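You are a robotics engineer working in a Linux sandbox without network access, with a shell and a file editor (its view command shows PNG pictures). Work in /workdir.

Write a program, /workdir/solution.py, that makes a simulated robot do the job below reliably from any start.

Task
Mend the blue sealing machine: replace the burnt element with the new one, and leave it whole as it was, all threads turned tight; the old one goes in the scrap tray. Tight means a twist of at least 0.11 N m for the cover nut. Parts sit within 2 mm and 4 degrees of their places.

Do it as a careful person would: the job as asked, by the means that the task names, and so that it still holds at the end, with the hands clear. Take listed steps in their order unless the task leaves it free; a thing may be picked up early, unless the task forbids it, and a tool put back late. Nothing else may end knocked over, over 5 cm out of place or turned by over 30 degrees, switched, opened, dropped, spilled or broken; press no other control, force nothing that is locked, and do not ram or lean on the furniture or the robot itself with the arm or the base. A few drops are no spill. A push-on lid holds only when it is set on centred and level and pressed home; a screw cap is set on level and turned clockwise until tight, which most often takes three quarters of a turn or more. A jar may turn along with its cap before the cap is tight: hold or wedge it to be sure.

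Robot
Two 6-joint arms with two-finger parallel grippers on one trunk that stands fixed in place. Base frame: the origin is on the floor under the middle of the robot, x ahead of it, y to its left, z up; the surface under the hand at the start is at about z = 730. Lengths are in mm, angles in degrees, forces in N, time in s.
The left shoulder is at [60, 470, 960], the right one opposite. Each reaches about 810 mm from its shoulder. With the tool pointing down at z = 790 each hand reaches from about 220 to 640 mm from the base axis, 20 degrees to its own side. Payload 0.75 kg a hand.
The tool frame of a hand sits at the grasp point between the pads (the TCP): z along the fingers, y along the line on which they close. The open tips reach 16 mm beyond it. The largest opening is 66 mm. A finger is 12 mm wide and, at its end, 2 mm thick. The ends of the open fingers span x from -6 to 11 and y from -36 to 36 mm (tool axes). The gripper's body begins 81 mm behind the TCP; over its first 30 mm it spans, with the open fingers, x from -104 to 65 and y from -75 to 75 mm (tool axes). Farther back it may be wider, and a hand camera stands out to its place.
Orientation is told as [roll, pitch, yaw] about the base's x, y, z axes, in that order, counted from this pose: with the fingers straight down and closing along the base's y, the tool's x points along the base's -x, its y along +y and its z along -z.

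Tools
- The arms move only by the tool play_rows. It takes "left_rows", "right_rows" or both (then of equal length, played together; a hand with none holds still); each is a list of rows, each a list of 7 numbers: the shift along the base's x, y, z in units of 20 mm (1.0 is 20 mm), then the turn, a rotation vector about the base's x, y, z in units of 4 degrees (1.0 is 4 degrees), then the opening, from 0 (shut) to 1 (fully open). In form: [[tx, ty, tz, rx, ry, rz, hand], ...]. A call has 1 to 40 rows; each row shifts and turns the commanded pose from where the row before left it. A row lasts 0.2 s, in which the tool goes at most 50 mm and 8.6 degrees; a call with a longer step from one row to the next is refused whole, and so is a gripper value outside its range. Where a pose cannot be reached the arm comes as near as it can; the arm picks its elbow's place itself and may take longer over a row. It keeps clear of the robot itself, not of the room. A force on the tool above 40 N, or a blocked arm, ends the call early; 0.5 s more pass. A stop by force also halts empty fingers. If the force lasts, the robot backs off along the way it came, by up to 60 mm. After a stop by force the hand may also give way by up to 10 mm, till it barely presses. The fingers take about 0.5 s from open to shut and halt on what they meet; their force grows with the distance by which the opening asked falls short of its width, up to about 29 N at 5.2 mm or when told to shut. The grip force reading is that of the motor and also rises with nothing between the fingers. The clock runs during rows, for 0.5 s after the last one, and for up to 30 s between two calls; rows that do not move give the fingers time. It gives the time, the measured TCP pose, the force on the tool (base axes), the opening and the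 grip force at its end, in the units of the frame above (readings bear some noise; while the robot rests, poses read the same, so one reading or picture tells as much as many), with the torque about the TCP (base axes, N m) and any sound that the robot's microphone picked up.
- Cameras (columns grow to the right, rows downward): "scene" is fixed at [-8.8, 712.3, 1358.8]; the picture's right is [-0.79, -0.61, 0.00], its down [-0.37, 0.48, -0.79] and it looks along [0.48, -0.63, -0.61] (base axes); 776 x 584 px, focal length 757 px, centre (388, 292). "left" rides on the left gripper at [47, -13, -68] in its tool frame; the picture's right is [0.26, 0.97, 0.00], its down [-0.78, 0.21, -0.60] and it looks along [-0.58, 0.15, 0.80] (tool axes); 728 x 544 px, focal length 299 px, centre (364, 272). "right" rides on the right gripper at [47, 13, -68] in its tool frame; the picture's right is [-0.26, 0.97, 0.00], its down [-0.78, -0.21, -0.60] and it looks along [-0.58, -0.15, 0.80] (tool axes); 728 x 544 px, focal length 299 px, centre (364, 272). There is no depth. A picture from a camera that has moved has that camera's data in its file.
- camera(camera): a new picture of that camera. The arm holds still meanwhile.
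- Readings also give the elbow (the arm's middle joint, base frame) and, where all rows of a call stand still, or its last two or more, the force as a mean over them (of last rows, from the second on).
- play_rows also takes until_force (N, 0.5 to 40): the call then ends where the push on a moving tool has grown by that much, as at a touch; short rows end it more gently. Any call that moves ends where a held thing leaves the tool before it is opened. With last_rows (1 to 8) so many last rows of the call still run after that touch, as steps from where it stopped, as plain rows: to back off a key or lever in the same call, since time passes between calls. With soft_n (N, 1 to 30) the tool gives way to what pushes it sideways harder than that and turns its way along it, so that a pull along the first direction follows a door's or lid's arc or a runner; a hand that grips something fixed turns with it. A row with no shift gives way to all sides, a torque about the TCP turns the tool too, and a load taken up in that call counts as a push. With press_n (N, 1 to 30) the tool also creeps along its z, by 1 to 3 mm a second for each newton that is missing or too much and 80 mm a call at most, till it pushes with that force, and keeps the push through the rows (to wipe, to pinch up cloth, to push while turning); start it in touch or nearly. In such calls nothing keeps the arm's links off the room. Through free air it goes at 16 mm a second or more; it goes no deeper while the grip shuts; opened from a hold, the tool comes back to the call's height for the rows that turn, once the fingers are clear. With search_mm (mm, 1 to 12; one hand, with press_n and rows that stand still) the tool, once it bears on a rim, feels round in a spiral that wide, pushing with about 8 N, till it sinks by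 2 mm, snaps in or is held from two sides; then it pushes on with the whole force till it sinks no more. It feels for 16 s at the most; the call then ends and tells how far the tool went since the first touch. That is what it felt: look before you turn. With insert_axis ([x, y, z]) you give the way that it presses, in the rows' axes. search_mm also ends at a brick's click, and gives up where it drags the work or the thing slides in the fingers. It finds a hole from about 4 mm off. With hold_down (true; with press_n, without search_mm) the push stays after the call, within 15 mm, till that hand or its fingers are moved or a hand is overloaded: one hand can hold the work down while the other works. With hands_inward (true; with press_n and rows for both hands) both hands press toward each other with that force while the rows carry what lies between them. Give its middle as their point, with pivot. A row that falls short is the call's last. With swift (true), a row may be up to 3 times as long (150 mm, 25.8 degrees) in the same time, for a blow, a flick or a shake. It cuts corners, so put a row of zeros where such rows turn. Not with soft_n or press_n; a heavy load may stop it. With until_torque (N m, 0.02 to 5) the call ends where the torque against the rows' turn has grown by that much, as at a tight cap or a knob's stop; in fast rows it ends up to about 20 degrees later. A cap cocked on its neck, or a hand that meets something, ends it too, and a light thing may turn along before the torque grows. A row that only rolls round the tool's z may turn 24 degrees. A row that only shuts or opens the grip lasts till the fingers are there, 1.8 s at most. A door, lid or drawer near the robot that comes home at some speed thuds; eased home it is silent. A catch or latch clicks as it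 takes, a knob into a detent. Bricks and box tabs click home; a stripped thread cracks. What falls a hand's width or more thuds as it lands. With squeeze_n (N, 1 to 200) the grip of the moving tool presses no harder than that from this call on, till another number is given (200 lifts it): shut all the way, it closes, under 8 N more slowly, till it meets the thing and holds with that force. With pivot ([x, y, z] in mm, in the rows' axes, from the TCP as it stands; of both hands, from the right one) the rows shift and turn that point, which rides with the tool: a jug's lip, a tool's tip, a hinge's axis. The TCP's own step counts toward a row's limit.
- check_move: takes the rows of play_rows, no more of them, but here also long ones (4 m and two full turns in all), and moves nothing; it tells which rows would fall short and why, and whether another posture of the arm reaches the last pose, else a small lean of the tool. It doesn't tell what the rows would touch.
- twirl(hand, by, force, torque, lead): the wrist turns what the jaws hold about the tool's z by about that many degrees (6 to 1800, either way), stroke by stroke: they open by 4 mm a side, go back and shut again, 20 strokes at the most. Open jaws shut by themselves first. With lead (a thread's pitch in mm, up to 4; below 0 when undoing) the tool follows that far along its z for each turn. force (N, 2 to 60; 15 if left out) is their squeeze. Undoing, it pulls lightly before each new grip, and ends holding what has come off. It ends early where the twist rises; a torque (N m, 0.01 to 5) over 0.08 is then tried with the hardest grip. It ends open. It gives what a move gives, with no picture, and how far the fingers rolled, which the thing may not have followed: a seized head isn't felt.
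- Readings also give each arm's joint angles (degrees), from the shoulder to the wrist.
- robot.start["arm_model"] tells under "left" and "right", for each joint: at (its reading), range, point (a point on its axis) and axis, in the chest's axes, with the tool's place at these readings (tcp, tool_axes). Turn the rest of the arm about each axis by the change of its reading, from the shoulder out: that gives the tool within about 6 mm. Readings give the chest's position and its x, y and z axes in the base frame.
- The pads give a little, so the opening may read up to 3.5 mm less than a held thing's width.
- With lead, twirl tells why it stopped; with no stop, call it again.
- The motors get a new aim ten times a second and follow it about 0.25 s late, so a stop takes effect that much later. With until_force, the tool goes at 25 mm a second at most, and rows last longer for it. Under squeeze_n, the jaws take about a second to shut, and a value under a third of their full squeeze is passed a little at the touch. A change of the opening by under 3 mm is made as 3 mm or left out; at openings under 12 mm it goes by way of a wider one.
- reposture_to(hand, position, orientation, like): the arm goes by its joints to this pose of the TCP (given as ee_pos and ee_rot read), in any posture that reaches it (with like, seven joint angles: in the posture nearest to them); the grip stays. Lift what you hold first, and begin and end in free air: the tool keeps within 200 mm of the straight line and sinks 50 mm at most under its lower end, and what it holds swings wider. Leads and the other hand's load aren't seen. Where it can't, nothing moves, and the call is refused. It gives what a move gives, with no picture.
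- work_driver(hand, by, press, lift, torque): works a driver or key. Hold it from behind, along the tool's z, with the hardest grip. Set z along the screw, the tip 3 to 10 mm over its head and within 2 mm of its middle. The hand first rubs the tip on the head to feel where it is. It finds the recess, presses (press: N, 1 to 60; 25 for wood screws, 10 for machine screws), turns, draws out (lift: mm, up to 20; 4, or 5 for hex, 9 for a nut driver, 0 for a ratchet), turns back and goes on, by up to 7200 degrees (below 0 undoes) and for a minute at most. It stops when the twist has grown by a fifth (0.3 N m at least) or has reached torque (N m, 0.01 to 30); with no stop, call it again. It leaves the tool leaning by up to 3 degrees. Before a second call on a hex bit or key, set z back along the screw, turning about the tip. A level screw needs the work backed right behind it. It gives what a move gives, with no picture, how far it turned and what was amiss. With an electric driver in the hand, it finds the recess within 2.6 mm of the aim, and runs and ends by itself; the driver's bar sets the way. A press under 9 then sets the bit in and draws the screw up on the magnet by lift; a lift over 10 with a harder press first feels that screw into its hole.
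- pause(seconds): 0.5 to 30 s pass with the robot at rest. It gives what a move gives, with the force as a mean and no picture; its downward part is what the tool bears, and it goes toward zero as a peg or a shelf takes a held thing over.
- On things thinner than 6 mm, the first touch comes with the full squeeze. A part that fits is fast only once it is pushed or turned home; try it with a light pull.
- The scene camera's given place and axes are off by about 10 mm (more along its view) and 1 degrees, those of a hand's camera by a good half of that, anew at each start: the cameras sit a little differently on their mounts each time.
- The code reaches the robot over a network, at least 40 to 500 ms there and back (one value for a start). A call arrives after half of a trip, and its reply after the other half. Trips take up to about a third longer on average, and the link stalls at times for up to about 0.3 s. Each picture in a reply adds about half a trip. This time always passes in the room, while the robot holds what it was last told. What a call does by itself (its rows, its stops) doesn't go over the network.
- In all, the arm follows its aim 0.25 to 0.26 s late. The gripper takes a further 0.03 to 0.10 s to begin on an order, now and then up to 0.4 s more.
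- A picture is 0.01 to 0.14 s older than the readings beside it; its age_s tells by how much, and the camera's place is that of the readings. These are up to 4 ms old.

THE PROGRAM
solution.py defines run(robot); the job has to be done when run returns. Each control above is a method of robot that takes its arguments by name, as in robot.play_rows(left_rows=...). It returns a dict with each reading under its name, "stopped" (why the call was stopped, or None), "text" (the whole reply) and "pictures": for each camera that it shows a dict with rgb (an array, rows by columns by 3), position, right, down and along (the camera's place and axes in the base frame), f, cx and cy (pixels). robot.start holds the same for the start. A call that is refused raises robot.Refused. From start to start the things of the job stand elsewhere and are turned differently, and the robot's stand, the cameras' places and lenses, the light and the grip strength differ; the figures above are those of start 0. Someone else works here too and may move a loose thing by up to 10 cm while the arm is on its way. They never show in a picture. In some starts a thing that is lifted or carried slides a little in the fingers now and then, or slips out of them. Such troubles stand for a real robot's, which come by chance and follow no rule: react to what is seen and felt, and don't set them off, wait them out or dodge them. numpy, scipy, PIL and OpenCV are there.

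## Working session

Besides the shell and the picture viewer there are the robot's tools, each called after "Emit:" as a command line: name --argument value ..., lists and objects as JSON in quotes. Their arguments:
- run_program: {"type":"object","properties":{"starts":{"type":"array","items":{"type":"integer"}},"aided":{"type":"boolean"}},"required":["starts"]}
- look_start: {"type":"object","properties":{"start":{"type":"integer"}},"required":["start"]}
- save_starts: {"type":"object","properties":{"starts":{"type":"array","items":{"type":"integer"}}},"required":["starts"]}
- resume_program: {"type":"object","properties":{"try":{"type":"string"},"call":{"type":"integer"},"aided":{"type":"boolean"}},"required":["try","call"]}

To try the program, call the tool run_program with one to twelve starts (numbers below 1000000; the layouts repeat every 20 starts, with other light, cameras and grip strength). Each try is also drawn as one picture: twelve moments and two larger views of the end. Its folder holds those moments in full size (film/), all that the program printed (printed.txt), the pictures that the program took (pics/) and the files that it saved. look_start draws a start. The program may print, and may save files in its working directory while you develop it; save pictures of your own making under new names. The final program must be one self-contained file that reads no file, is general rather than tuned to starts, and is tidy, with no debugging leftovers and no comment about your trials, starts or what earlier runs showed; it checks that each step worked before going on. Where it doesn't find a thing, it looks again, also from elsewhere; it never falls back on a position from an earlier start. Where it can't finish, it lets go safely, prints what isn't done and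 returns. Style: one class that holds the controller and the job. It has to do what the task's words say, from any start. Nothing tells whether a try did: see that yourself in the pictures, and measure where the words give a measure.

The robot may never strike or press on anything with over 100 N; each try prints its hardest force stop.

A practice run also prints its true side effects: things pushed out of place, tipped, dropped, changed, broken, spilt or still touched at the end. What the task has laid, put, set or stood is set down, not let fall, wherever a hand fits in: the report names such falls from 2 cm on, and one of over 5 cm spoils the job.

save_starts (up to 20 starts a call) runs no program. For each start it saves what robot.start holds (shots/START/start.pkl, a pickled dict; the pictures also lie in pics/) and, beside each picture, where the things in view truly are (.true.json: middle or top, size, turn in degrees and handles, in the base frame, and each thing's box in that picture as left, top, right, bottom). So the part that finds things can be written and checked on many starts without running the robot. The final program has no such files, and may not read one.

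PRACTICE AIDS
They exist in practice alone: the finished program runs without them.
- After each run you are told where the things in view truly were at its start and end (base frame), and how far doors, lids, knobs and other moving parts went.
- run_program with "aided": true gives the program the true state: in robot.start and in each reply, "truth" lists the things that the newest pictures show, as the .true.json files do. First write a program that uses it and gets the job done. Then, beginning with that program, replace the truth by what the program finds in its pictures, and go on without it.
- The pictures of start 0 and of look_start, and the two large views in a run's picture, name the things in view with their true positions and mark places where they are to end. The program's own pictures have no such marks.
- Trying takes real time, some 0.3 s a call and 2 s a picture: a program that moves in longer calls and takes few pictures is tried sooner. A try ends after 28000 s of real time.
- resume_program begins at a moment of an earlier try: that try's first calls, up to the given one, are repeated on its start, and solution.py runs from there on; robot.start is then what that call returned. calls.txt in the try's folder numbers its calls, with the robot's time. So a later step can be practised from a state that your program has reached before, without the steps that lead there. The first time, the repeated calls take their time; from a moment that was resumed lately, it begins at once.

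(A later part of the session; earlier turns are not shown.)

```bash
cd /workdir; cat dev/vis.py
```

```text
import cv2
import numpy as np
from scipy.spatial import ConvexHull
from scipy.spatial.transform import Rotation


def turn(vector):
    """Rotation matrix of a rotation vector in degrees."""
    return Rotation.from_rotvec(vector, degrees=True).as_matrix()


def turn_vector(matrix):
    return Rotation.from_matrix(matrix).as_rotvec(degrees=True)


def frame(position=(0, 0, 0), axes=None):
    pose = np.eye(4)
    pose[:3, 3] = position
    if axes is not None:
        pose[:3, :3] = axes
    return pose


def nudge(step):
    """Pose of a six-vector: a shift in mm and a rotation vector in degrees."""
    return frame(step[:3], turn(step[3:]))


def gap(start, end):
    """The shift and the turn that lead from one pose to another."""
    return np.r_[end[:3, 3] - start[:3, 3], turn_vector(end[:3, :3] @ start[:3, :3].T)]


def between(start, end, share):
    step = gap(start, end) * share
    return frame(start[:3, 3] + step[:3], turn(step[3:]) @ start[:3, :3])


def flat(position, yaw=0.0):
    return frame(position, turn((0, 0, yaw)))


def yaw_of(pose):
    return np.degrees(np.arctan2(-pose[0, 1], pose[1, 1]))


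def raised(pose, height):
    return frame((0, 0, height)) @ pose


def backed(tool, distance):
    return tool @ frame((0, 0, -distance))


def tilt_of(pose):
    return np.degrees(np.arccos(min(abs(pose[2, 2]), 1.0)))


def inverse(pose):
    return frame(-pose[:3, :3].T @ pose[:3, 3], pose[:3, :3].T)


def apply(pose, points):
    return np.asarray(points, float) @ pose[:3, :3].T + pose[:3, 3]


def unit(vectors):
    return vectors / np.maximum(np.linalg.norm(vectors, axis=-1, keepdims=True), 1e-12)


def solid(corners, colour=None, keep=None, hides=True, under=(), spacing=1.5):
    """A convex shape: its faces, and points along its edges that may show as its outline.

    The outline is an edge of the colour, where keep(x, y, z) holds and no part named in under covers it.
    """
    corners = np.asarray(corners, float)
    hull = ConvexHull(corners)
    samples = []
    for face, neighbours in enumerate(hull.neighbors):
        for k, other in enumerate(neighbours):
            first, second = hull.equations[face, :3], hull.equations[other, :3]
            if other < face or first @ second > 1 - 1e-7:
                continue
            a, b = corners[np.delete(hull.simplices[face], k)]
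            length = np.linalg.norm(b - a)
            count = int(np.ceil(length / spacing))
            for t in (np.arange(count) + 0.5) / count:
                samples.append([*(a + t * (b - a)), *((b - a) / length), *first, *second, length / count / spacing])
    samples = np.array(samples)
    samples = samples[samples[:, 12] > 0.05]
    if keep is not None:
        samples = samples[keep(*samples[:, :3].T)]
    return {"planes": np.unique(hull.equations.round(6), axis=0), "samples": samples, "corners": corners,
            "colour": colour, "hides": hides, "under": under}


def box(low, high, radius=0.0):
    low, high = np.array(low, float) + radius, np.array(high, float) - radius
    arc = np.radians(np.linspace(0, 90, 5))
    octant = np.array([[np.cos(a) * np.cos(b), np.sin(a) * np.cos(b), np.sin(b)] for a in arc for b in arc])
    signs = np.array([[x, y, z] for x in (-1, 1) for y in (-1, 1) for z in (-1, 1)])
    points = [np.where(sign < 0, low, high) + radius * octant * sign for sign in signs]
    return np.unique(np.vstack(points).round(6), axis=0)


def lathe(profile, at=(0, 0), sides=40):
    angles = np.arange(sides) * 2 * np.pi / sides
    return [[at[0] + r * np.cos(a), at[1] + r * np.sin(a), z] for r, z in profile for a in angles]


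def project(view, points):
    return points[..., :2] / np.maximum(points[..., 2:], 1e-3) * view["f"] + view["centre"]


def rays(view, pixels):
    flat = (np.asarray(pixels, float) - view["centre"]) / view["f"]
    return np.concatenate([flat, np.ones_like(flat[..., :1])], axis=-1)


def hidden(shape, pose, points):
    """Which of the points (camera frame) lie behind or within the shape."""
    back = inverse(pose)
    eye, normals, offsets = back[:3, 3], shape["planes"][:, :3], shape["planes"][:, 3]
    rate = (apply(back, points) - eye) @ normals.T
    rate[np.abs(rate) < 1e-9] = 1e-9
    cross = -(normals @ eye + offsets) / rate
    enter = np.where(rate < 0, cross, 0).max(axis=1)
    leave = np.where(rate > 0, cross, 1).min(axis=1)
    return np.maximum(enter, 0) < np.minimum(leave, 1)


def outline(view, shape, pose, scene):
    """The visible outline of a shape: body points, pixels, outward normals and weights."""
    s = shape["samples"]
    sight = inverse(pose)[:3, 3] - s[:, :3]
    s = s[((s[:, 6:9] * sight).sum(1) > 0) != ((s[:, 9:12] * sight).sum(1) > 0)]
    points = apply(pose, s[:, :3])
    pixels = project(view, points)
    inside = (points[:, 2] > 10) & (pixels > 5).all(1) & (pixels < view["size"] - 6).all(1)
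    s, points, pixels = s[inside], points[inside], pixels[inside]
    along = project(view, points + 0.1 * s[:, 3:6] @ pose[:3, :3].T) - pixels
    normals = unit(along[:, ::-1] * [1, -1])
    plane = np.cross(points, s[:, 3:6] @ pose[:3, :3].T)
    plane *= np.sign((plane * ((s[:, 6:9] + s[:, 9:12]) @ pose[:3, :3].T)).sum(1))[:, None]
    normals *= np.sign((normals * plane[:, :2]).sum(1))[:, None]
    weights = s[:, 12] * np.minimum(np.linalg.norm(along, axis=1) * 4, 1)
    seen = np.ones(len(s), bool)
    for side in (-3, 3):
        probes = rays(view, pixels + side * normals) * (points[:, 2:] * 0.975 - 1)
        for other, other_pose in scene:
            if other is not shape and other["hides"] and seen.any():
                seen[seen] = ~hidden(other, other_pose, probes[seen])
    return s[seen, :3], pixels[seen], normals[seen], weights[seen]


def shade(rgb, colour):
    """How much pixels look like a colour; a step of 1 is a clear edge."""
    if colour.startswith("not "):
        return 1 - shade(rgb, colour[4:])
    r, g, b = np.moveaxis(rgb, -1, 0)
    total = r + g + b + 25
    if colour == "dark":
        return -np.log(np.maximum(r, b) + 15) / 0.55
    if colour == "wood":
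        return np.minimum(shade(rgb, "brown") * 2, 1) * shade(rgb, "not yellow") * shade(rgb, "not red")
    return np.clip({"blue": (b - r) / total / 0.17,
                    "red": ((r - g) / total - 0.12) / 0.16,
                    "yellow": ((g - b) / total - 0.11) / 0.07,
                    "brown": ((r - b) / total - 0.03) / 0.1,
                    "dim": (125 - np.maximum(r, b)) / 30,
                    "grey": (0.11 - np.maximum(np.abs(r - b), 2 * g - r - b) / total) / 0.07}[colour], 0, 1)


def contrast(inner, outer, colour):
    """How clear an edge of the colour there is between two sets of pixels."""
    if colour == "any":
        return np.linalg.norm(np.log((inner + 15) / (outer + 15)), axis=-1) / 0.55
    return shade(inner, colour) - shade(outer, colour)


def pixels_at(image, pixels):
    return cv2.remap(image, pixels.clip(-9, 9999).astype(np.float32), None, cv2.INTER_LINEAR,
                     borderMode=cv2.BORDER_REPLICATE)


def find_edges(view, pixels, normals, colour, reach):
    """Distance along each normal to the edge of the colour, and how clear that edge is."""
    steps = np.arange(-2 * reach - 8, 2 * reach + 9) / 2
    across = normals[:, None, ::-1] * [1, -1]
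    grid = pixels[:, None] + steps[None, :, None] * normals[:, None]
    profile = sum(pixels_at(view["rgb"], grid + side * across) for side in (-1, 0, 1)) / 3
    middle = np.arange(8, len(steps) - 8)
    drop = sum(contrast(profile[:, middle - k], profile[:, middle + k], colour) for k in range(1, 6)) / 5
    best = np.argmax(drop * np.exp(-0.5 * (steps[middle] / (1.2 * reach)) ** 2), axis=1)
    rows = np.arange(len(pixels))[:, None]
    clear = drop[rows[:, 0], best]
    at = middle[best]
    for _ in range(2):
        window = profile[rows, at[:, None] + np.arange(-4, 5)]
        change = np.diff(window, axis=1)
        rate = np.maximum((change * (window[:, -1:] - window[:, :1])).sum(2), 0) ** 2 + 1e-9
        offsets = steps[at] + (rate * np.arange(-3.5, 4)).sum(1) / rate.sum(1) / 2
        at = np.clip(np.rint((offsets - steps[0]) * 2).astype(int), 4, len(steps) - 5)
    return offsets, np.clip((clear - 0.2) / 0.4, 0, 1)


def best_step(view, shapes, scene, pivot, doubt):
    """The step of a frame, on a grid as wide as the doubt, that lays the shapes in it best on edges."""
    pitches = np.maximum(np.array(doubt) / 4, 1.0)
    counts = (2.5 * np.array(doubt) / pitches).astype(int)
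    cells = np.prod(2 * counts + 1)
    chosen = np.random.default_rng(0).choice(cells, min(cells, 6000), replace=False)
    steps = (np.stack(np.unravel_index(chosen, 2 * counts + 1), axis=1) - counts) * pitches
    turns, score = turn(steps[:, 3:]), np.full(len(steps), 1e-3)
    for shape, pose in shapes:
        points, _, normals, weights = (values[::3] for values in outline(view, shape, pose, scene))
        if len(points):
            moved = apply(inverse(pivot) @ pose, points) @ turns.transpose(0, 2, 1) + steps[:, None, :3]
            pixels = project(view, apply(pivot, moved))
            inner, outer = (pixels_at(view["soft"], pixels + side * normals) for side in (-3, 3))
            score += np.clip(contrast(inner, outer, shape["colour"]), 0, 1) @ weights
    return steps[np.argmax(score * np.exp(-0.01 * ((steps / np.maximum(doubt, 0.1)) ** 2).sum(1)))]


def fit(view, bodies, poses, start, covariance, reaches):
    """Lays the outlines of bodies on the edges of a picture.

    poses(x) gives each body's pose in the camera frame; x holds six-vectors, expected at zero with this covariance.
    Returns x, its new covariance, and for each shift in x the length of outline that tells of it: expected and found.
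    """
    x, known = start, np.linalg.inv(covariance)
    for reach in reaches:
        placed = poses(x)
        moved = [poses(x + step) for step in 1e-3 * np.eye(len(x))]
        scene = [(shape, pose) for body, pose in zip(bodies, placed) for shape in body]
        edges = []
        for index, body in enumerate(bodies):
            for shape in (shape for shape in body if shape["colour"]):
                points, pixels, normals, lengths = outline(view, shape, placed[index], scene)
                if len(points):
                    gaps, clear = find_edges(view, pixels, normals, shape["colour"], reach)
                    shifts = np.array([project(view, apply(other[index], points)) - pixels for other in moved])
                    slopes = (shifts * normals).sum(2).T / 1e-3
                    edges.append((gaps, slopes, lengths, lengths * clear))
        if not edges:
            return start, covariance, *np.zeros((2, len(x) // 6, 3))
        gaps, slopes, lengths, weights = map(np.concatenate, zip(*edges))
        step, scale = np.zeros(len(x)), max(0.7, reach / 4)
        for _ in range(8):
            trust = weights / (1 + ((gaps - slopes @ step) / scale) ** 2) ** 1.5 / scale
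            information = known + slopes.T @ (slopes * trust[:, None])
            step = np.linalg.solve(information, slopes.T @ (trust * gaps) - known @ x)
        x = x + step
    found = weights * (np.abs(gaps - slopes @ step) < 1.3)
    tells = unit(slopes.reshape(len(gaps), -1, 6)[..., :3].round(4)) ** 2
    return x, np.linalg.inv(information), np.tensordot(lengths, tells, 1), np.tensordot(found, tells, 1)


def share_found(expected, found):
    """How much of an outline was found; little if nothing of it shows where the body ends."""
    return min(found.sum() / max(expected.sum(), 12), 0.2 + (found[1] + 2) / (expected[1] + 2))


def guessed(guess):
    """Pose of a guess: a position, two tilts and a yaw."""
    return frame(guess[:3], Rotation.from_euler("xyz", guess[3:], degrees=True).as_matrix())


def scatter(middle, extents, count):
    """Guesses strewn evenly round a middle."""
    return middle + np.random.default_rng(0).uniform(-1, 1, (count, 6)) * extents


def mark_scorer(view, camera, marks, screens=()):
    """A function that tells, for guesses of a thing's pose, how well the picture shows its marks.

    A mark is a colour and points in the thing's frame. Points behind a screen or off the picture count a little.
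    """
    coarse = np.stack(np.meshgrid(*(np.arange(2, size, 4) for size in view["size"])), axis=-1)
    blind = np.zeros(coarse.shape[:2], np.uint8)
    for shape, pose in screens:
        blind |= hidden(shape, pose, 1000 * rays(view, coarse.reshape(-1, 2))).reshape(blind.shape)
    blind = cv2.resize(blind, view["size"].tolist(), interpolation=cv2.INTER_NEAREST)
    planes = [np.pad(np.where(blind, 0.4, shade(view["soft"], colour)), 1, constant_values=0.4) for colour, _ in marks]
    back = inverse(camera)

    def score(guesses):
        if len(guesses) > 10000:
            return np.concatenate([score(part) for part in np.array_split(guesses, 20)])
        axes = back[:3, :3] @ Rotation.from_euler("xyz", guesses[:, 3:], degrees=True).as_matrix()
        scores = np.ones(len(guesses))
        for plane, (_, points) in zip(planes, marks):
            pixels = project(view, np.array(points) @ axes.transpose(0, 2, 1) + apply(back, guesses[:, None, :3]))
            pixels = np.rint(pixels.clip(-1, view["size"])).astype(int) + 1
            scores *= 0.05 + 0.95 * plane[pixels[..., 1], pixels[..., 0]].mean(1)
        return scores ** (1 / len(marks))

    return score


def leaders(guesses, scores, count):
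    """So many of the best guesses that differ in place or face opposite ways, and their scores."""
    chosen, left = [], np.argsort(-scores)[:20000]
    while len(left) and len(chosen) < count:
        chosen.append(left[0])
        apart = guesses[left] - guesses[left[0]]
        left = left[(np.hypot(apart[:, 0], apart[:, 1]) > 18) | (np.cos(np.radians(apart[:, 5])) < -0.5)]
    return guesses[chosen], scores[chosen]


def climb(score, guesses, strides, count):
    """Improves the best guesses by random steps that get shorter; gives so many leaders."""
    chance = np.random.default_rng(0)
    guesses, scores = leaders(guesses, score(guesses), 60)
    for share in 0.85 ** np.arange(16):
        trials = guesses[:, None] + share * np.array(strides) * chance.normal(size=(len(guesses), 40, 6))
        trials[:, 0] = guesses
        scores = score(trials.reshape(-1, 6)).reshape(len(guesses), -1)
        guesses, scores = trials[np.arange(len(trials)), scores.argmax(1)], scores.max(1)
    return leaders(guesses, scores, count)


def dots(xs, ys, z):
    return [(x, y, z) for x in xs for y in ys]


def rim(x, y, z):
    """Points round a rectangle, as many on its ends as on its sides."""
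    shares = np.linspace(-0.85, 0.85, 7)
    return dots((-x, x), shares * y, z) + dots(shares * x, (-y, y), z)
```

```bash
cd /workdir; sed -n 305,525p dev/job.py
```

```text
        if covariance is None:
            covariance = np.diag(np.maximum(np.ravel(list(doubts.values())), 1e-3) ** 2)
        x, covariance, expected, found = fit(view, bodies, poses, start.ravel(), covariance, reaches)
        return dict(zip(doubts, x.reshape(-1, 6))), covariance, dict(zip(doubts, zip(expected, found)))

    def look(self, name="sealer", doubt=None, view=None):
        """Corrects the pose of a body from a hand picture, and tells whether that body shows.

        The sealer's pose is corrected with it, unless the body lies apart on the board.
        Bodies that should show and do not are noted as absent.
        """
        usual = HELD if self.carriers[name] == "tool" else ASKEW if tilt_of(self.poses[name]) > 2 else LOOSE
        doubts = {"board": LEVEL, "sealer": SLID, name: doubt or usual.get(kind(name), LOOSE[kind(name)])}
        self.poses["board"] = self.level
        steps, _, outlines = self.fit_view(view or self.picture(), doubts)
        bodies = {name} if self.carriers[name] == "board" else {name, "sealer"}
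        shown = {body for body in bodies if share_found(*outlines[body]) > 0.45}
        self.absent = {body for body in bodies - shown if outlines[body][0].sum() > 12}
        if outlines["sealer"][1].sum() < 50:
            shown.discard("sealer")
        for body in shown | ({"board"} if shown else set()):
            self.poses[body] = self.poses[body] @ nudge(steps[body])
        return name in shown

    def free_of_twin(self, name, places):
        """Whether a part could be at these places without being where its like is known to be."""
        if TWINS.get(name) not in self.carriers:
            return True
        return np.linalg.norm(places - self.where(TWINS[name])[:3, 3], axis=-1) > 1.7 * half_size(name)[0]

    def best_fit(self, name, carrier, poses, doubt, view):
        """Fits a body to a picture from each of some poses; gives the best share of outline and that pose."""
        kept, results = (dict(self.poses), dict(self.carriers)), [(0.0, None)]
        for pose in poses:
            self.poses[name], self.carriers[name] = pose, carrier
            for scale, reaches in ((1, (14, 10, 6, 4)), (0.5, (6, 4, 3))):
                steps, _, outlines = self.fit_view(view, {name: np.array(doubt) * scale}, reaches=reaches)
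                self.poses[name] = self.poses[name] @ nudge(steps[name])
            if self.free_of_twin(name, self.where(name)[:3, 3]):
                results.append((share_found(*outlines[name]), self.poses[name]))
        self.poses, self.carriers = kept
        return max(results, key=lambda result: result[0])

    def scorer(self, view, marks):
        layout = self.layout()
        screens = [(shape, inverse(layout["camera"]) @ layout[name]) for name in self.bodies()
                   if self.carriers[name] == "tool" for shape in SHAPES[kind(name)] if shape["hides"]]
        return mark_scorer(view, layout["camera"], marks, screens)

    def spot(self, name, view, centre, radius):
        """Seeks a loose thing round a place, by its colours and then its outline; gives that share and its pose."""
        colours = self.scorer(view, MARKS[kind(name)])

        def score(guesses):
            allowed = (self.radius(guesses) < REACH[1] + 60) & (guesses[:, 2] > -3)
            return colours(guesses) * allowed * self.free_of_twin(name, guesses[:, :3])

        yaw, swing = (yaw_of(self.where(name)), 45) if name == "sealer" else (0, 0 if kind(name) in ROUND else 90)
        guesses = scatter((*centre[:2], 0, 0, 0, yaw), (radius, radius, 0, 0, 0, swing), int(radius * 400))
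        if name in HOMES:
            guesses[:, 2] = self.ground(guesses, name)
        share, pose = 0.0, None
        for rise, doubt in LYING[kind(name)]:
            strides = np.multiply(doubt, (1, 1, doubt[3] > 0, 1, 1, 1))
            best = climb(score, guesses + (0, 0, rise, 0, 0, 0), strides, 4 if doubt[3] else 2)
            found = self.best_fit(name, "board", [guessed(g) for g, merit in zip(*best) if merit > 0.55], doubt, view)
            if found[0] > share + 0.03:
                share, pose = found
        if share and tilt_of(pose) < 3:
            pose, floor = flat(pose[:3, 3], yaw_of(pose)), self.ground(pose[:3, 3], name) if name in HOMES else 0
            if pose[2, 3] < floor + 5 and floor < 10:
                pose[2, 3] = floor
        return share, pose

    def view_from(self, place, height, yaw=0.0):
        """A picture from above a place on the board; empty fingers are opened for it."""
        pose = self.within_reach(flat((*place[:2], 0), yaw_of(self.where("sealer")) + yaw) @ upright((10, 0, 0)))
        self.travel(raised(pose, max(height, self.safe_height([pose, pose]))), None if self.holding() else 66.0)
        return self.picture()

    def lookouts(self):
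        return apply(self.where("sealer"), [(x, y, 0) for x, y in LOOKOUTS])

    def confirm(self, name, pose):
        """Looks closely at where a loose thing should be, and takes its pose if it is there or near."""
        height = 190 if name == "tray" else max(TRAVEL_Z, pose[2, 3] + 120)
        view = self.view_from(pose[:3, 3], height, 0 if self.radius(pose[:3, 3]) > REACH[0] - 30 else 90 * self.spin)
        if name in self.carriers and self.look(name, view=view):
            return True
        share, pose = self.spot(name, view, pose[:3, 3], 60)
        if share > 0.55:
            self.attach(name, "board", pose)
        return share > 0.55 and self.look(name, view=view)

    def locate(self, name):
        """Finds a loose thing: where it was, else round there, else anywhere on the board."""
        stands = [(place, 0) for place in self.lookouts()]
        if name in self.poses:
            last = self.where(name) if name in self.carriers else self.poses[name]
            if self.confirm(name, last):
                return
            stands[:0] = [(last[:3, 3], yaw) for yaw in (0, 110, -110)]
        for place, yaw in stands:
            view = self.view_from(place, 220, yaw)
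            share, pose = self.spot(name, view, self.where("tool")[:3, 3], 260)
            if share > 0.4 and self.confirm(name, pose):
                return
        raise RuntimeError(f"the {name} was not found")

    def find_room(self, name):
        """A bare place on the board where a part can be set down and taken up again."""
        half, yaw = half_size(name), yaw_of(self.where("sealer"))
        x, y = half + (10, 10) if name == "cover" else (22, 26)
        marks = [("wood", dots(np.linspace(-x, x, 9), np.linspace(-y, y, 13), 0))]
        lookouts = self.lookouts()[1 if name == "cover" else 0:]
        for lookout in lookouts[self.radius(lookouts) < REACH[1]]:
            view = self.view_from(lookout, 220)
            self.look(view=view)
            rooms = scatter((*lookout, 0, 0, yaw), (150, 150, 0, 0, 0, 0), 10000)
            rooms = rooms[(self.radius(rooms) > REACH[0]) & (self.radius(rooms) < REACH[1])]
            rooms = rooms[self.scorer(view, marks)(rooms) > 0.93]
            edges = rooms[:, None, :3] + apply(flat((0, 0, 0), yaw), rim(*half, 0))
            rooms = rooms[self.ground(edges, name, 22).max(1) == 0]
            for room in rooms[np.argsort(np.linalg.norm(rooms[:, :3] - lookout, axis=1))]:
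                if self.clearance(self.grasps(name, guessed(room))[0], name) > 8:
                    return guessed(room)
        raise RuntimeError(f"there is no room for the {name}")

    def sight_sealer(self, view, centre, radius):
        """How well the whole sealer shows in a picture, and its rough pose in the base frame."""
        guesses = scatter((*centre[:2], BOARD_Z, 0, 0, 0), (radius, radius, 0, 0, 0, 180), 150000)
        score = mark_scorer(view, view["pose"], MARKS["whole sealer"])
        (guess,), (merit,) = climb(score, guesses, (12, 12, 0, 0, 0, 6), 1)
        return merit, guessed(guess)

    def calibrate(self, _):
        """Finds the sealer, and learns the joints' offsets and the camera's mount from several looks at it."""
        self.offsets, self.poses["cover"] = np.zeros(6), HOMES["cover"]
        for camera in ("scene", "left", "right"):
            merit, self.poses["board"] = self.sight_sealer(self.picture(camera), (400, 0), 400)
            if merit > 0.7:
                break
        else:
            raise RuntimeError("the sealer was not found")
        hand, idle = ("left", "right") if self.poses["board"][1, 3] > 0 else ("right", "left")
        self.use_hand(idle)
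        self.move(inverse(self.poses["board"]) @ upright((330, 470 * self.spin, 1040)))
        self.use_hand(hand)
        self.move(upright((0, 0, 210), 0 if abs(yaw_of(self.poses["board"])) < 90 else 180))
        view = self.picture()
        self.poses["board"] = self.sight_sealer(view, self.poses["board"][:3, 3], 150)[1]
        tool = inverse(self.poses["camera"])
        fingers = [(SHAPES[finger][0], tool @ self.poses[finger]) for finger in FINGERS]
        step = best_step(view, fingers, [], tool, (4, 4, 8, 0, 0, 0))
        self.poses["camera"] = nudge(-step) @ self.poses["camera"]
        doubts = {"joints": (1.5, 1.5, 1.5, 3, 3, 3), "camera": (4, 4, 6, 0.4, 0.4, 0.4),
                  "board": (25, 25, 5, 0.3, 0.3, 5), "cover": (0.7, 0.7, 0, 0, 0, 0.4), "sealer": STILL}
        covariance = np.diag(np.maximum(np.ravel(list(doubts.values())), 1e-3) ** 2)
        reaches = (30, 24, 16, 10, 6, 4, 3)
        for stand in (None, (0, 0, 150, 0, 66), (0, -20, 150, 80, 30), (-10, 0, 150, 170, 50), (0, 40, 140, -90, 20),
                      (-50, 110, 160, -40, 66), (-50, -90, 160, 20, 40), (0, 0, 130, 0, 66)):
            if stand:
                before, self.opening = self.angles, stand[4]
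                self.move(upright(stand[:3], stand[3]))
                covariance[:6, :6] += np.eye(6) * (0.02 + 0.006 * np.abs(self.angles - before)[:5].max()) ** 2
                view, reaches = self.picture(), (16, 10, 6, 4, 3, 3)
            steps, covariance, outlines = self.fit_view(view, doubts, covariance, reaches)
            if share_found(*outlines["sealer"]) < 0.3:
                raise RuntimeError("the sealer is not where it was seen")
            self.offsets = self.offsets + steps.pop("joints")
            for name, step in steps.items():
                self.poses[name] = self.poses[name] @ nudge(step)
            if not stand:
                beside = apply(inverse(self.where("camera")), dots((-70, -60, 80, 90), range(-60, 160, 10), 0))
                wood = np.median(pixels_at(view["soft"], project(view, beside)[None])[0], axis=0)
                self.gains = (WOOD / wood / np.mean(WOOD / wood)).astype(np.float32)
        self.level = self.poses["board"]

    # ---- handling parts ----

    def grasps(self, name, pose):
        """The tool poses that grip a part lying at this pose, the handiest first."""
        point = GRIPS[kind(name)][0]
        if kind(name) in ROUND:
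            yaw = yaw_of(self.where("sealer"))
            return [upright(apply(pose, point), yaw + extra) for extra in (0, -90, 90, -45, 45, 180)]
        first = 0 if abs(yaw_of(inverse(self.where("sealer")) @ pose)) < 90 else 180
        return [pose @ flat((0, 0, 0), first + extra) @ upright(point, -90) for extra in (0, 180)]

    def best_grasp(self, name, pose):
        """Which grasp to use: the first that has room and keeps the joints off their stops."""
        def merit(grasp):
            angles = self.angles_for(grasp, self.angles * (1 - WRIST))
            free = (angles > self.ranges[:, 0] + 3).all() and (angles < self.ranges[:, 1] - 3).all()
            return min(self.clearance(grasp, name), 2.5) + 100 * (free and abs(angles[5]) < 165)
        return int(np.argmax([merit(grasp) for grasp in self.grasps(name, pose)]))

    def approach(self, name):
        """Brings the open fingers round a part, looking again and again on the way."""
        guide = "sealer" if self.carriers[name] == "sealer" else name
        self.locate(guide)
        which = self.best_grasp(name, self.where(name))
        self.travel(backed(self.grasps(name, self.where(name))[which], 25), GRIPS[kind(name)][2])
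        for height in (14, 0, None):
            self.look(guide)
            if guide in self.absent:
                raise RuntimeError(f"the {guide} is not where it was")
            grasp = self.grasps(name, self.where(name))[which]
            if height == 0 and kind(name) in STRIPS and grasp[2, 3] < TIP + 5:
                self.reach(grasp)
                self.press(4)
            elif height is not None:
                self.settle(backed(grasp, height), (1, 1, 1.5 if height else 1), tries=3)

    def pick(self, name):
        self.approach(name)
        pose, width = self.where(name), GRIPS[kind(name)][1]
        self.grip(0, 200)
        if not width - 3.5 < self.sense("width") < width + 1.5:
            self.lose(name)
            raise RuntimeError(f"the fingers missed the {name}")
```

```bash
cd /workdir; cat dev/lk.py; ls runs | tail -20; ls dev/old
```

```text
# offline helper: load looks, redraw, refit
import sys, pickle, glob
for _f in ('vis','model','job','debug'): exec(open(f'/workdir/dev/{_f}.py').read())
from PIL import Image
def log(*a): print(*a)
def load(run,k):
    run=glob.glob(f'/workdir/runs/{run}')[0]
    d=pickle.load(open(f'{run}/look{k:03d}.pkl','rb'))
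    rgb=cv2.imdecode(d['jpg'],1).astype(np.float32); d['view'].update(rgb=rgb,soft=cv2.GaussianBlur(rgb,(0,0),1.2))
    m=Mender.__new__(Mender); m.__dict__.update(d['state']); d['m']=m
    return d
def render(d,scale=1):
    m=d['m']
    if 'spot' in d:
        name,(score,pose)=d['spot']
        im=draw(d['view'],[SHAPES[kind(name)]],[inverse(m.where('camera'))@pose],scale) if pose is not None else draw(d['view'],[],[],scale)
    else:
        im=draw(d['view'],[m.shapes(n,m.owner(n,d['doubts'])) for n in m.bodies()],d['placed'],scale)
    cv2.putText(im,str(d['shots']),(8,im.shape[0]-10),0,.8,(255,255,0),2)
    return im
def save(ims,cols,f='/tmp/a.png',sc=1):
    ims=[cv2.resize(i,None,fx=sc,fy=sc,interpolation=cv2.INTER_AREA) for i in ims] if sc!=1 else ims
    h=max(i.shape[0] for i in ims);w=max(i.shape[1] for i in ims)
    W=np.zeros((h*((len(ims)+cols-1)//cols),w*cols,3),np.uint8)
    for j,i in enumerate(ims): W[j//cols*h:j//cols*h+i.shape[0],j%cols*w:j%cols*w+i.shape[1]]=i
    Image.fromarray(W).save(f)
if __name__=='__main__':
    # lk.py cols scale [crop=x0,y0,x1,y1] run:k,k,k ...
    cols,sc=int(sys.argv[1]),float(sys.argv[2]); ims=[]; crop=None
    for a in sys.argv[3:]:
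        if a.startswith('crop='): crop=list(map(int,a[5:].split(','))); continue
        run,ks=a.split(':')
        for k in ks.split(','):
            s=max(1,int(np.ceil(sc))); d=load(run,int(k)); im=render(d,s)
            if crop: im=im[crop[1]*s:crop[3]*s,crop[0]*s:crop[2]*s].copy(); cv2.putText(im,k,(8,im.shape[0]-10),0,.8,(255,255,0),2)
            ims.append(im)
    save(ims,cols,sc=sc/s)
031_start24
031_start27
031_start30
031_start33
031_start35
032_start8
033_start30
034_start27
035_start40
035_start41
035_start42
035_start43
035_start44
035_start45
035_start46
035_start47
035_start48
035_start49
035_start50
035_start58
ba.py
ba1.py
base0.py
c5
c6
c7a
crop.py
debug.py
fingerfit.py
job.py
job_ctx3.py
kin.py
m1.py
model.py
mont.py
tools.py
vis.py
zoom.py
```

```bash
cd /workdir; grep -n -E "^==|heard|stopped" runs/035_start50/log.txt | head -40; awk '/checkpoint park_cap1/{f=1} f{print; n++} n>75{exit}' runs/035_start50/log.txt | cut -c1-250
```

```text
21:== checkpoint calibrate_arm 19 50.2
28:== checkpoint locate_tray 23 59.0
39:== checkpoint locate_newelement 27 70.7
164:== checkpoint park_nut1 141 263.2
292:== checkpoint park_nut2 257 460.9
317:== checkpoint park_cover 281 510.1
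334:   [298] heard: pop
346:== checkpoint park_cap1 307 549.6
368:== MISHAP park ('cap 2',) RuntimeError('the cap 2 does not come free') pick <- park <- wrapped
370:== checkpoint mishap1 328 582.4
392:== MISHAP park ('cap 2',) RuntimeError('the cap 2 does not come free') pick <- park <- wrapped
394:== checkpoint mishap2 349 616.8
416:== MISHAP park ('cap 2',) RuntimeError('the cap 2 does not come free') pick <- park <- wrapped
418:== checkpoint mishap3 370 651.3
443:== MISHAP park ('cap 2',) RuntimeError('the cap 2 does not come free') pick <- park <- wrapped
445:== checkpoint mishap4 394 697.3
467:== MISHAP park ('cap 2',) RuntimeError('the cap 2 does not come free') pick <- park <- wrapped
469:== checkpoint mishap5 415 732.3
492:== MISHAP park ('cap 2',) RuntimeError('the cap 2 does not come free') pick <- park <- wrapped
494:== checkpoint mishap6 437 768.7
== checkpoint park_cap1 307 549.6
      . [308] t=552.2 p=[-140.03   65.29  144.22] yaw=-0.4 tilt=[-0.14 -0.67] F=[0.1, -0.5, -4.0] M=[-0.05, 0.06, 0.0] w=26.9 g=0.2 lag=[-0.12 -0.77 -0.72  0.28  0.31 -0.37]
      . [309] t=554.7 p=[-81.04  61.18 219.69] yaw=0.2 tilt=[-0.12  0.02] F=[-6.9, -7.0, -1.3] M=[0.07, -0.07, -0.12] w=66.0 g=0.1 lag=[-0.37  0.36 -0.47  0.18  0.25 -0.39]
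look 68 [310] board:0.80/109[-0.02 -0.04 -0.03] sealer:0.80/109[-0.49 -0.23  0.35]
      . [311] t=558.1 p=[ 11.01  -0.53 145.29] yaw=-0.4 tilt=[ 0.01 -0.12] F=[-7.4, -4.4, 0.4] M=[-0.01, 0.15, -0.14] w=66.0 g=0.0 lag=[-0.3   0.32 -0.28  0.11 -0.14 -0.79]
look 69 [312] board:0.96/307[-0.03  0.01  0.19] sealer:0.96/307[-0.39 -0.47 -0.06]
      . [313] t=564.1 p=[  3.94 -85.05 114.16] yaw=-89.9 tilt=[0.2  0.12] F=[1.4, 1.9, 2.8] M=[-0.06, 0.08, 0.09] w=26.9 g=0.1 lag=[-0.3   0.11  1.44  0.26 -0.86 -0.06]
look 70 [314] board:0.93/150[0.06 0.12 0.05] sealer:0.93/150[-0.11  0.37 -0.19]
      . [315] t=565.4 p=[ -0.71 -87.96  97.37] yaw=-89.9 tilt=[-0.36 -0.15] F=[2.4, 1.2, 3.7] M=[-0.07, 0.11, 0.12] w=26.9 g=0.0 lag=[-0.41  0.06  0.62  0.24 -0.39  0.26]
      . [316] t=566.6 p=[ -0.94 -89.51  96.63] yaw=-90.0 tilt=[ 0.03 -0.23] F=[8.5, 5.0, -1.8] M=[-0.02, 0.11, 0.02] w=26.9 g=0.0 lag=[-0.39 -1.01  0.05  0.3   0.27  0.09]
      . [317] t=567.7 p=[ -2.36 -89.82  98.6 ] yaw=-90.0 tilt=[-0.26 -0.24] F=[1.5, 0.1, -4.2] M=[0.01, -0.11, -0.08] w=26.9 g=0.0 lag=[-0.21 -0.73 -0.68  0.43  0.34 -0.66]
look 71 [318] board:0.95/140[-0.25 -0.06  0.04] sealer:0.95/140[ 0.1  -0.38  0.09]
      . [319] t=569.0 p=[  1.58 -88.63  87.87] yaw=-89.6 tilt=[ 0.43 -0.04] F=[-2.6, -2.6, 1.7] M=[-0.01, 0.12, -0.06] w=26.9 g=0.0 lag=[ 0.09  0.67 -0.51  0.2   0.19 -0.32]
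      . [320] t=570.2 p=[ -0.35 -89.08  84.1 ] yaw=-90.1 tilt=[-0.16 -0.33] F=[0.1, -1.1, 3.3] M=[-0.08, 0.1, 0.09] w=26.9 g=0.0 lag=[ 0.1   0.43 -0.07  0.71  0.29 -0.04]
      . [321] t=571.4 p=[ -1.3  -87.13  84.14] yaw=-90.0 tilt=[-0.46  0.16] F=[1.4, 1.8, -4.7] M=[0.01, -0.09, -0.03] w=26.9 g=0.0 lag=[ 0.08 -0.9  -0.17  0.03  0.07 -0.39]
look 72 [322] board:0.92/138[0.02 0.02 0.15] sealer:0.92/138[ 0.29  0.27 -0.14]
      . [323] t=572.9 p=[ -0.63 -87.41  84.54] yaw=-89.7 tilt=[-0.07 -0.04] F=[4.3, 2.3, 0.2] M=[0.03, 0.16, -0.02] w=15.0 g=32.3 lag=[ 0.05 -0.78 -0.16  0.3   0.22 -0.38]
      . [324] t=575.6 p=[ -7.3  -87.02  84.95] yaw=-89.7 tilt=[-1.66 -0.36] F=[6.1, 4.9, -13.7] M=[0.15, -0.24, -0.04] w=15.0 g=32.7 lag=[-0.29 -2.45 -1.37 -0.27  1.16 -0.25]
      . [325] t=577.4 p=[ -2.15 -87.68  85.21] yaw=-89.4 tilt=[-0.37 -0.35] F=[-2.4, -0.3, -6.0] M=[-0.09, 0.15, -0.06] w=15.0 g=33.3 lag=[-0.47 -1.24 -1.37 -0.08  0.43 -0.17]
      . [326] t=578.6 p=[ -1.48 -88.12  84.24] yaw=-89.4 tilt=[-0.07 -0.34] F=[2.1, 1.7, 0.9] M=[-0.06, 0.12, -0.01] w=15.0 g=32.7 lag=[ 0.03 -0.02 -0.19  0.15  0.48 -0.04]
      . [327] t=580.4 p=[ -1.58 -88.11  84.04] yaw=-89.4 tilt=[-0.07 -0.34] F=[2.5, 2.7, 0.6] M=[-0.02, -0.04, -0.03] w=26.9 g=0.0 lag=[ 0.03 -0.03 -0.22  0.15  0.52 -0.05]
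      . [328] t=582.4 p=[ -5.55 -89.76 103.21] yaw=-89.3 tilt=[-0.95 -0.69] F=[-1.3, -1.1, -4.1] M=[0.08, -0.07, 0.0] w=26.9 g=0.1 lag=[-0.04 -0.78 -0.77  0.04  0.13 -0.03]
== MISHAP park ('cap 2',) RuntimeError('the cap 2 does not come free') pick <- park <- wrapped
   truth new(315,-50,756;-90;0) cover(343,-543,746;-85;0) cap(276,-107,748;-85;0) cap(425,-250,815;-85;0) nut(352,-94,748;147;0) nut(274,-150,748;116;0) old(418,-163,805;-85;0) sealer(414,-163,794;-85;0) tray(310,-330,751;-90;0)
== checkpoint mishap1 328 582.4
      . [329] t=583.5 p=[ -3.99 -88.97 103.15] yaw=-89.4 tilt=[-0.55 -0.48] F=[3.1, 1.8, 0.3] M=[-0.08, 0.08, -0.03] w=26.9 g=0.1 lag=[ 0.   -0.03  0.05 -0.02  0.43 -0.07]
      . [330] t=585.7 p=[ -5.01 -90.55 141.94] yaw=-89.4 tilt=[-0.82 -0.95] F=[-1.3, -1.1, -5.6] M=[0.1, -0.05, 0.04] w=26.9 g=0.1 lag=[-0.11 -0.9  -0.61  0.27  0.5  -0.2 ]
      . [331] t=591.1 p=[-80.66  59.47 219.59] yaw=0.1 tilt=[-0.36  0.05] F=[-5.2, -7.9, -2.1] M=[0.09, -0.04, -0.11] w=66.0 g=0.0 lag=[ 0.33  0.41 -0.7  -0.03  0.37 -0.16]
look 73 [332] board:0.81/108[-0.3  -0.07 -0.01] sealer:0.81/108[-0.76 -0.65 -0.11]
      . [333] t=594.3 p=[  9.57   0.86 145.66] yaw=0.1 tilt=[0.02 0.1 ] F=[-6.9, -5.0, 1.2] M=[-0.05, 0.11, -0.1] w=66.0 g=0.1 lag=[-0.19  0.48 -0.54 -0.31  0.21 -0.37]
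look 74 [334] board:0.96/308[0.05 0.03 0.24] sealer:0.96/308[-0.62 -0.25 -0.03]
      . [335] t=600.3 p=[  0.03 -86.25 110.9 ] yaw=-89.9 tilt=[0.24 0.21] F=[1.8, 1.4, 3.6] M=[-0.12, 0.07, 0.04] w=26.9 g=0.1 lag=[-0.15  0.52  0.06  0.07  0.56  0.12]
look 75 [336] board:0.93/152[ 0.12 -0.01 -0.01] sealer:0.93/152[ 0.47  0.01 -0.11]
      . [337] t=601.6 p=[  0.   -89.02  99.48] yaw=-90.1 tilt=[-0.11 -0.49] F=[-1.3, -0.7, 2.0] M=[0.08, -0.04, 0.05] w=26.9 g=0.1 lag=[-0.25  0.36  0.3   0.17 -0.22  0.04]
      . [338] t=602.8 p=[  0.67 -87.97  99.69] yaw=-90.2 tilt=[ 0.09 -0.19] F=[7.4, 4.7, -2.4] M=[-0.1, 0.04, -0.01] w=26.9 g=0.0 lag=[-0.31 -0.91  0.45  0.44 -0.24 -0.78]
look 76 [339] board:0.92/142[ 0.1  -0.01  0.03] sealer:0.92/142[-0.18  0.13 -0.03]
      . [340] t=604.1 p=[ -1.12 -87.32  84.93] yaw=-90.1 tilt=[0.02 0.24] F=[0.8, 1.4, 4.0] M=[-0.06, 0.03, -0.07] w=26.9 g=0.0 lag=[-0.36  0.5   0.1   0.19  0.17 -0.59]
      . [341] t=605.2 p=[ -1.77 -89.49  84.31] yaw=-89.8 tilt=[-0.38 -0.37] F=[-5.2, -3.7, 0.7] M=[0.13, -0.1, 0.03] w=26.9 g=0.1 lag=[-0.37  0.39 -0.45  0.15 -0.03 -0.09]
      . [342] t=606.4 p=[ -0.36 -87.87  86.05] yaw=-90.5 tilt=[0.12 0.05] F=[0.8, -1.0, -4.1] M=[-0.07, -0.03, 0.11] w=26.9 g=0.0 lag=[-0.41 -0.68 -0.64  0.46  0.14 -0.3 ]
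look 77 [343] board:0.92/137[ 0.27 -0.01 -0.01] sealer:0.92/137[ 0.5  -0.08 -0.09]
      . [344] t=607.9 p=[ -0.16 -87.63  85.7 ] yaw=-90.4 tilt=[0.18 0.15] F=[4.4, 1.3, -0.8] M=[-0.02, 0.13, 0.13] w=15.0 g=33.3 lag=[-0.38 -0.71 -0.54  0.39  0.29 -0.24]
      . [345] t=610.9 p=[ -7.36 -87.96  87.31] yaw=-90.3 tilt=[-1.71 -0.46] F=[1.4, 3.2, -14.8] M=[0.22, -0.22, -0.04] w=15.0 g=32.8 lag=[-0.64 -2.37 -1.16 -0.04  0.51 -0.13]
      . [346] t=612.7 p=[ -0.76 -89.02  86.29] yaw=-90.6 tilt=[-0.01  0.05] F=[2.0, 2.3, -5.9] M=[-0.03, 0.18, 0.02] w=15.0 g=33.0 lag=[-0.51 -0.99 -0.57 -0.05  0.   -0.2 ]
      . [347] t=613.8 p=[ -0.66 -89.11  86.2 ] yaw=-90.5 tilt=[ 0.08 -0.05] F=[-0.3, -0.5, -0.2] M=[-0.01, 0.17, 0.07] w=15.0 g=33.0 lag=[-0.05  0.01 -0.03  0.16  0.07 -0.04]
      . [348] t=615.0 p=[ -0.44 -88.82  86.11] yaw=-90.6 tilt=[0.19 0.05] F=[2.1, 0.5, -2.1] M=[-0.04, 0.02, 0.03] w=26.9 g=0.1 lag=[-0.04  0.02 -0.08  0.1   0.24 -0.1 ]
      . [349] t=616.8 p=[ -0.08 -89.7  107.16] yaw=-90.8 tilt=[ 0.   -0.38] F=[-0.5, 0.6, -4.3] M=[0.09, -0.04, 0.05] w=26.9 g=0.0 lag=[-0.1  -0.93 -0.09  0.4  -0.09 -0.41]
== MISHAP park ('cap 2',) RuntimeError('the cap 2 does not come free') pick <- park <- wrapped
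   truth new(315,-50,756;-90;0) cover(343,-543,746;-85;0) cap(276,-107,748;-85;0) cap(425,-252,815;-86;0) nut(352,-94,748;147;0) nut(274,-150,748;116;0) old(417,-164,805;-85;0) sealer(413,-164,794;-85;0) tray(310,-330,751;-90;0)
== checkpoint mishap2 349 616.8
      . [350] t=617.9 p=[ -0.1  -90.07 107.38] yaw=-90.9 tilt=[ 0.1  -0.67] F=[1.1, -0.3, -0.9] M=[0.0, 0.1, 0.09] w=26.9 g=0.2 lag=[-0.1   0.03 -0.    0.36 -0.07 -0.39]
      . [351] t=620.1 p=[ -1.69 -89.94 144.46] yaw=-91.0 tilt=[-0.07 -0.53] F=[-0.4, -1.2, -5.7] M=[0.04, -0.06, 0.03] w=26.9 g=0.0 lag=[-0.15 -0.52 -0.68  0.14  0.23 -0.45]
      . [352] t=625.5 p=[-79.2   60.69 222.06] yaw=-0.2 tilt=[-0.31  0.32] F=[-5.6, -8.0, -2.1] M=[0.04, -0.07, -0.13] w=66.0 g=0.1 lag=[ 0.43  0.54 -0.11 -0.09 -0.22 -0.32]
look 78 [353] board:0.83/116[-0.03 -0.08 -0.02] sealer:0.83/116[-0.77 -1.38  0.04]
      . [354] t=628.7 p=[  9.94   3.43 146.25] yaw=0.3 tilt=[-0.28  0.31] F=[-8.8, -5.6, -0.3] M=[0.01, 0.08, -0.11] w=66.0 g=0.2 lag=[-0.19  0.34  0.11 -0.58 -0.75 -0.16]
look 79 [355] board:0.95/308[ 0.22 -0.01  0.25] sealer:0.95/308[-0.02  0.05  0.07]
      . [356] t=634.7 p=[  3.69 -85.26 112.86] yaw=-89.4 tilt=[ 0.77 -0.73] F=[1.5, 1.3, 2.6] M=[-0.08, 0.06, 0.13] w=26.9 g=0.0 lag=[-0.57  0.32  1.08  0.9  -0.59 -0.47]
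look 80 [357] board:0.92/150[ 0.2   0.09 -0.01] sealer:0.92/150[ 0.05  0.06 -0.23]
      . [358] t=636.0 p=[ -1.6  -85.94  96.72] yaw=-89.9 tilt=[-0.01  0.03] F=[1.2, 2.1, 2.7] M=[-0.07, 0.11, 0.1] w=26.9 g=0.0 lag=[-0.75  0.39  0.25  0.41  0.24 -0.67]
      . [359] t=637.2 p=[ -1.5  -90.25  97.59] yaw=-90.3 tilt=[-0.61 -0.28] F=[-4.0, -1.0, -4.0] M=[-0.02, -0.11, -0.06] w=26.9 g=0.0 lag=[-0.23 -0.91 -0.27  0.1  -0.05 -0.74]
      . [360] t=638.3 p=[  0.31 -90.06  98.75] yaw=-90.2 tilt=[-0.11 -0.18] F=[0.6, -0.4, -5.5] M=[0.0, 0.09, -0.06] w=26.9 g=0.0 lag=[ 0.23 -0.98 -0.33  0.22 -0.04 -0.7 ]
look 81 [361] board:0.92/138[0.18 0.03 0.  ] sealer:0.92/138[ 0.24 -0.06  0.02]
      . [362] t=639.6 p=[  1.16 -88.14  87.64] yaw=-90.0 tilt=[-0.01 -0.11] F=[0.6, 0.9, 2.9] M=[-0.06, 0.09, -0.02] w=26.9 g=0.2 lag=[ 0.27  0.45  0.76  0.57 -0.49 -0.65]
      . [363] t=640.8 p=[ -0.7  -87.46  85.73] yaw=-89.9 tilt=[-0.01 -0.1 ] F=[0.7, 0.4, 2.9] M=[-0.11, 0.07, 0.06] w=26.9 g=0.0 lag=[ 0.12  0.45  0.48  0.56 -0.31 -0.72]
look 82 [364] board:0.91/136[0.11 0.02 0.02] sealer:0.91/136[-0.01 -0.06 -0.08]
      . [365] t=642.3 p=[  0.13 -87.09  85.68] yaw=-89.9 tilt=[0.1  0.21] F=[2.1, -0.1, 3.5] M=[-0.12, 0.04, -0.06] w=15.0 g=32.8 lag=[ 0.23  0.44  0.49  0.17 -0.08 -0.44]
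      . [366] t=645.1 p=[ -6.14 -86.91  86.02] yaw=-89.9 tilt=[-1.49 -0.11] F=[6.9, 5.3, -19.8] M=[0.14, -0.21, -0.03] w=15.0 g=33.4 lag=[-0.04 -2.51 -0.9  -0.39  0.77 -0.17]
      . [367] t=646.6 p=[ -3.27 -87.25  86.42] yaw=-89.7 tilt=[-0.59 -0.2 ] F=[-0.4, 0.2, -15.5] M=[0.12, 0.18, 0.04] w=15.0 g=33.5 lag=[-0.38 -1.64 -0.96 -0.31 -0.35  0.05]
      . [368] t=647.8 p=[ -3.1  -87.67  85.72] yaw=-89.8 tilt=[-0.59 -0.2 ] F=[4.7, 2.5, 0.5] M=[-0.02, 0.14, 0.1] w=15.0 g=32.4 lag=[ 0.06 -0.07 -0.04 -0.    0.11 -0.03]
      . [369] t=649.6 p=[ -2.66 -87.09  85.63] yaw=-89.9 tilt=[-0.39  0.01] F=[2.2, 0.8, 0.0] M=[-0.04, 0.08, 0.02] w=26.9 g=0.1 lag=[ 0.06 -0.04 -0.12 -0.13  0.43 -0.05]
      . [370] t=651.3 p=[ -3.87 -88.76 104.06] yaw=-90.4 tilt=[-0.77 -0.41] F=[1.0, -0.2, -4.5] M=[0.08, -0.01, 0.03] w=26.9 g=0.0 lag=[ 0.03 -1.02 -0.54  0.08  0.46 -0.43]
== MISHAP park ('cap 2',) RuntimeError('the cap 2 does not come free') pick <- park <- wrapped
   truth new(315,-50,756;-90;0) cover(343,-543,746;-85;0) cap(276,-107,748;-85;0) cap(422,-253,815;-88;0) nut(352,-94,748;147;0) nut(274,-150,748;116;0) old(415,-165,805;-86;0) sealer(411,-165,794;-86;0) tray(310,-330,751;-90;0)
== checkpoint mishap3 370 651.3
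      . [371] t=652.5 p=[ -3.12 -88.   104.19] yaw=-90.5 tilt=[-0.47 -0.21] F=[1.6, 0.9, 0.4] M=[-0.11, 0.02, 0.09] w=26.9 g=0.0 lag=[-0.02  0.05 -0.06 -0.06  0.37 -0.08]
      . [372] t=654.7 p=[ -6.26 -89.94 143.37] yaw=-90.8 tilt=[-0.84 -0.55] F=[0.0, -0.8, -4.2] M=[0.11, -0.01, 0.01] w=26.9 g=0.1 lag=[-0.12 -0.46 -1.01  0.04  0.35 -0.33]
      . [373] t=660.1 p=[-79.93  59.81 220.87] yaw=-0.7 tilt=[-0.19  0.12] F=[-5.8, -8.0, -1.7] M=[0.07, -0.05, -0.08] w=66.0 g=0.0 lag=[ 0.34  0.68 -0.88  0.01  0.17 -0.92]
```

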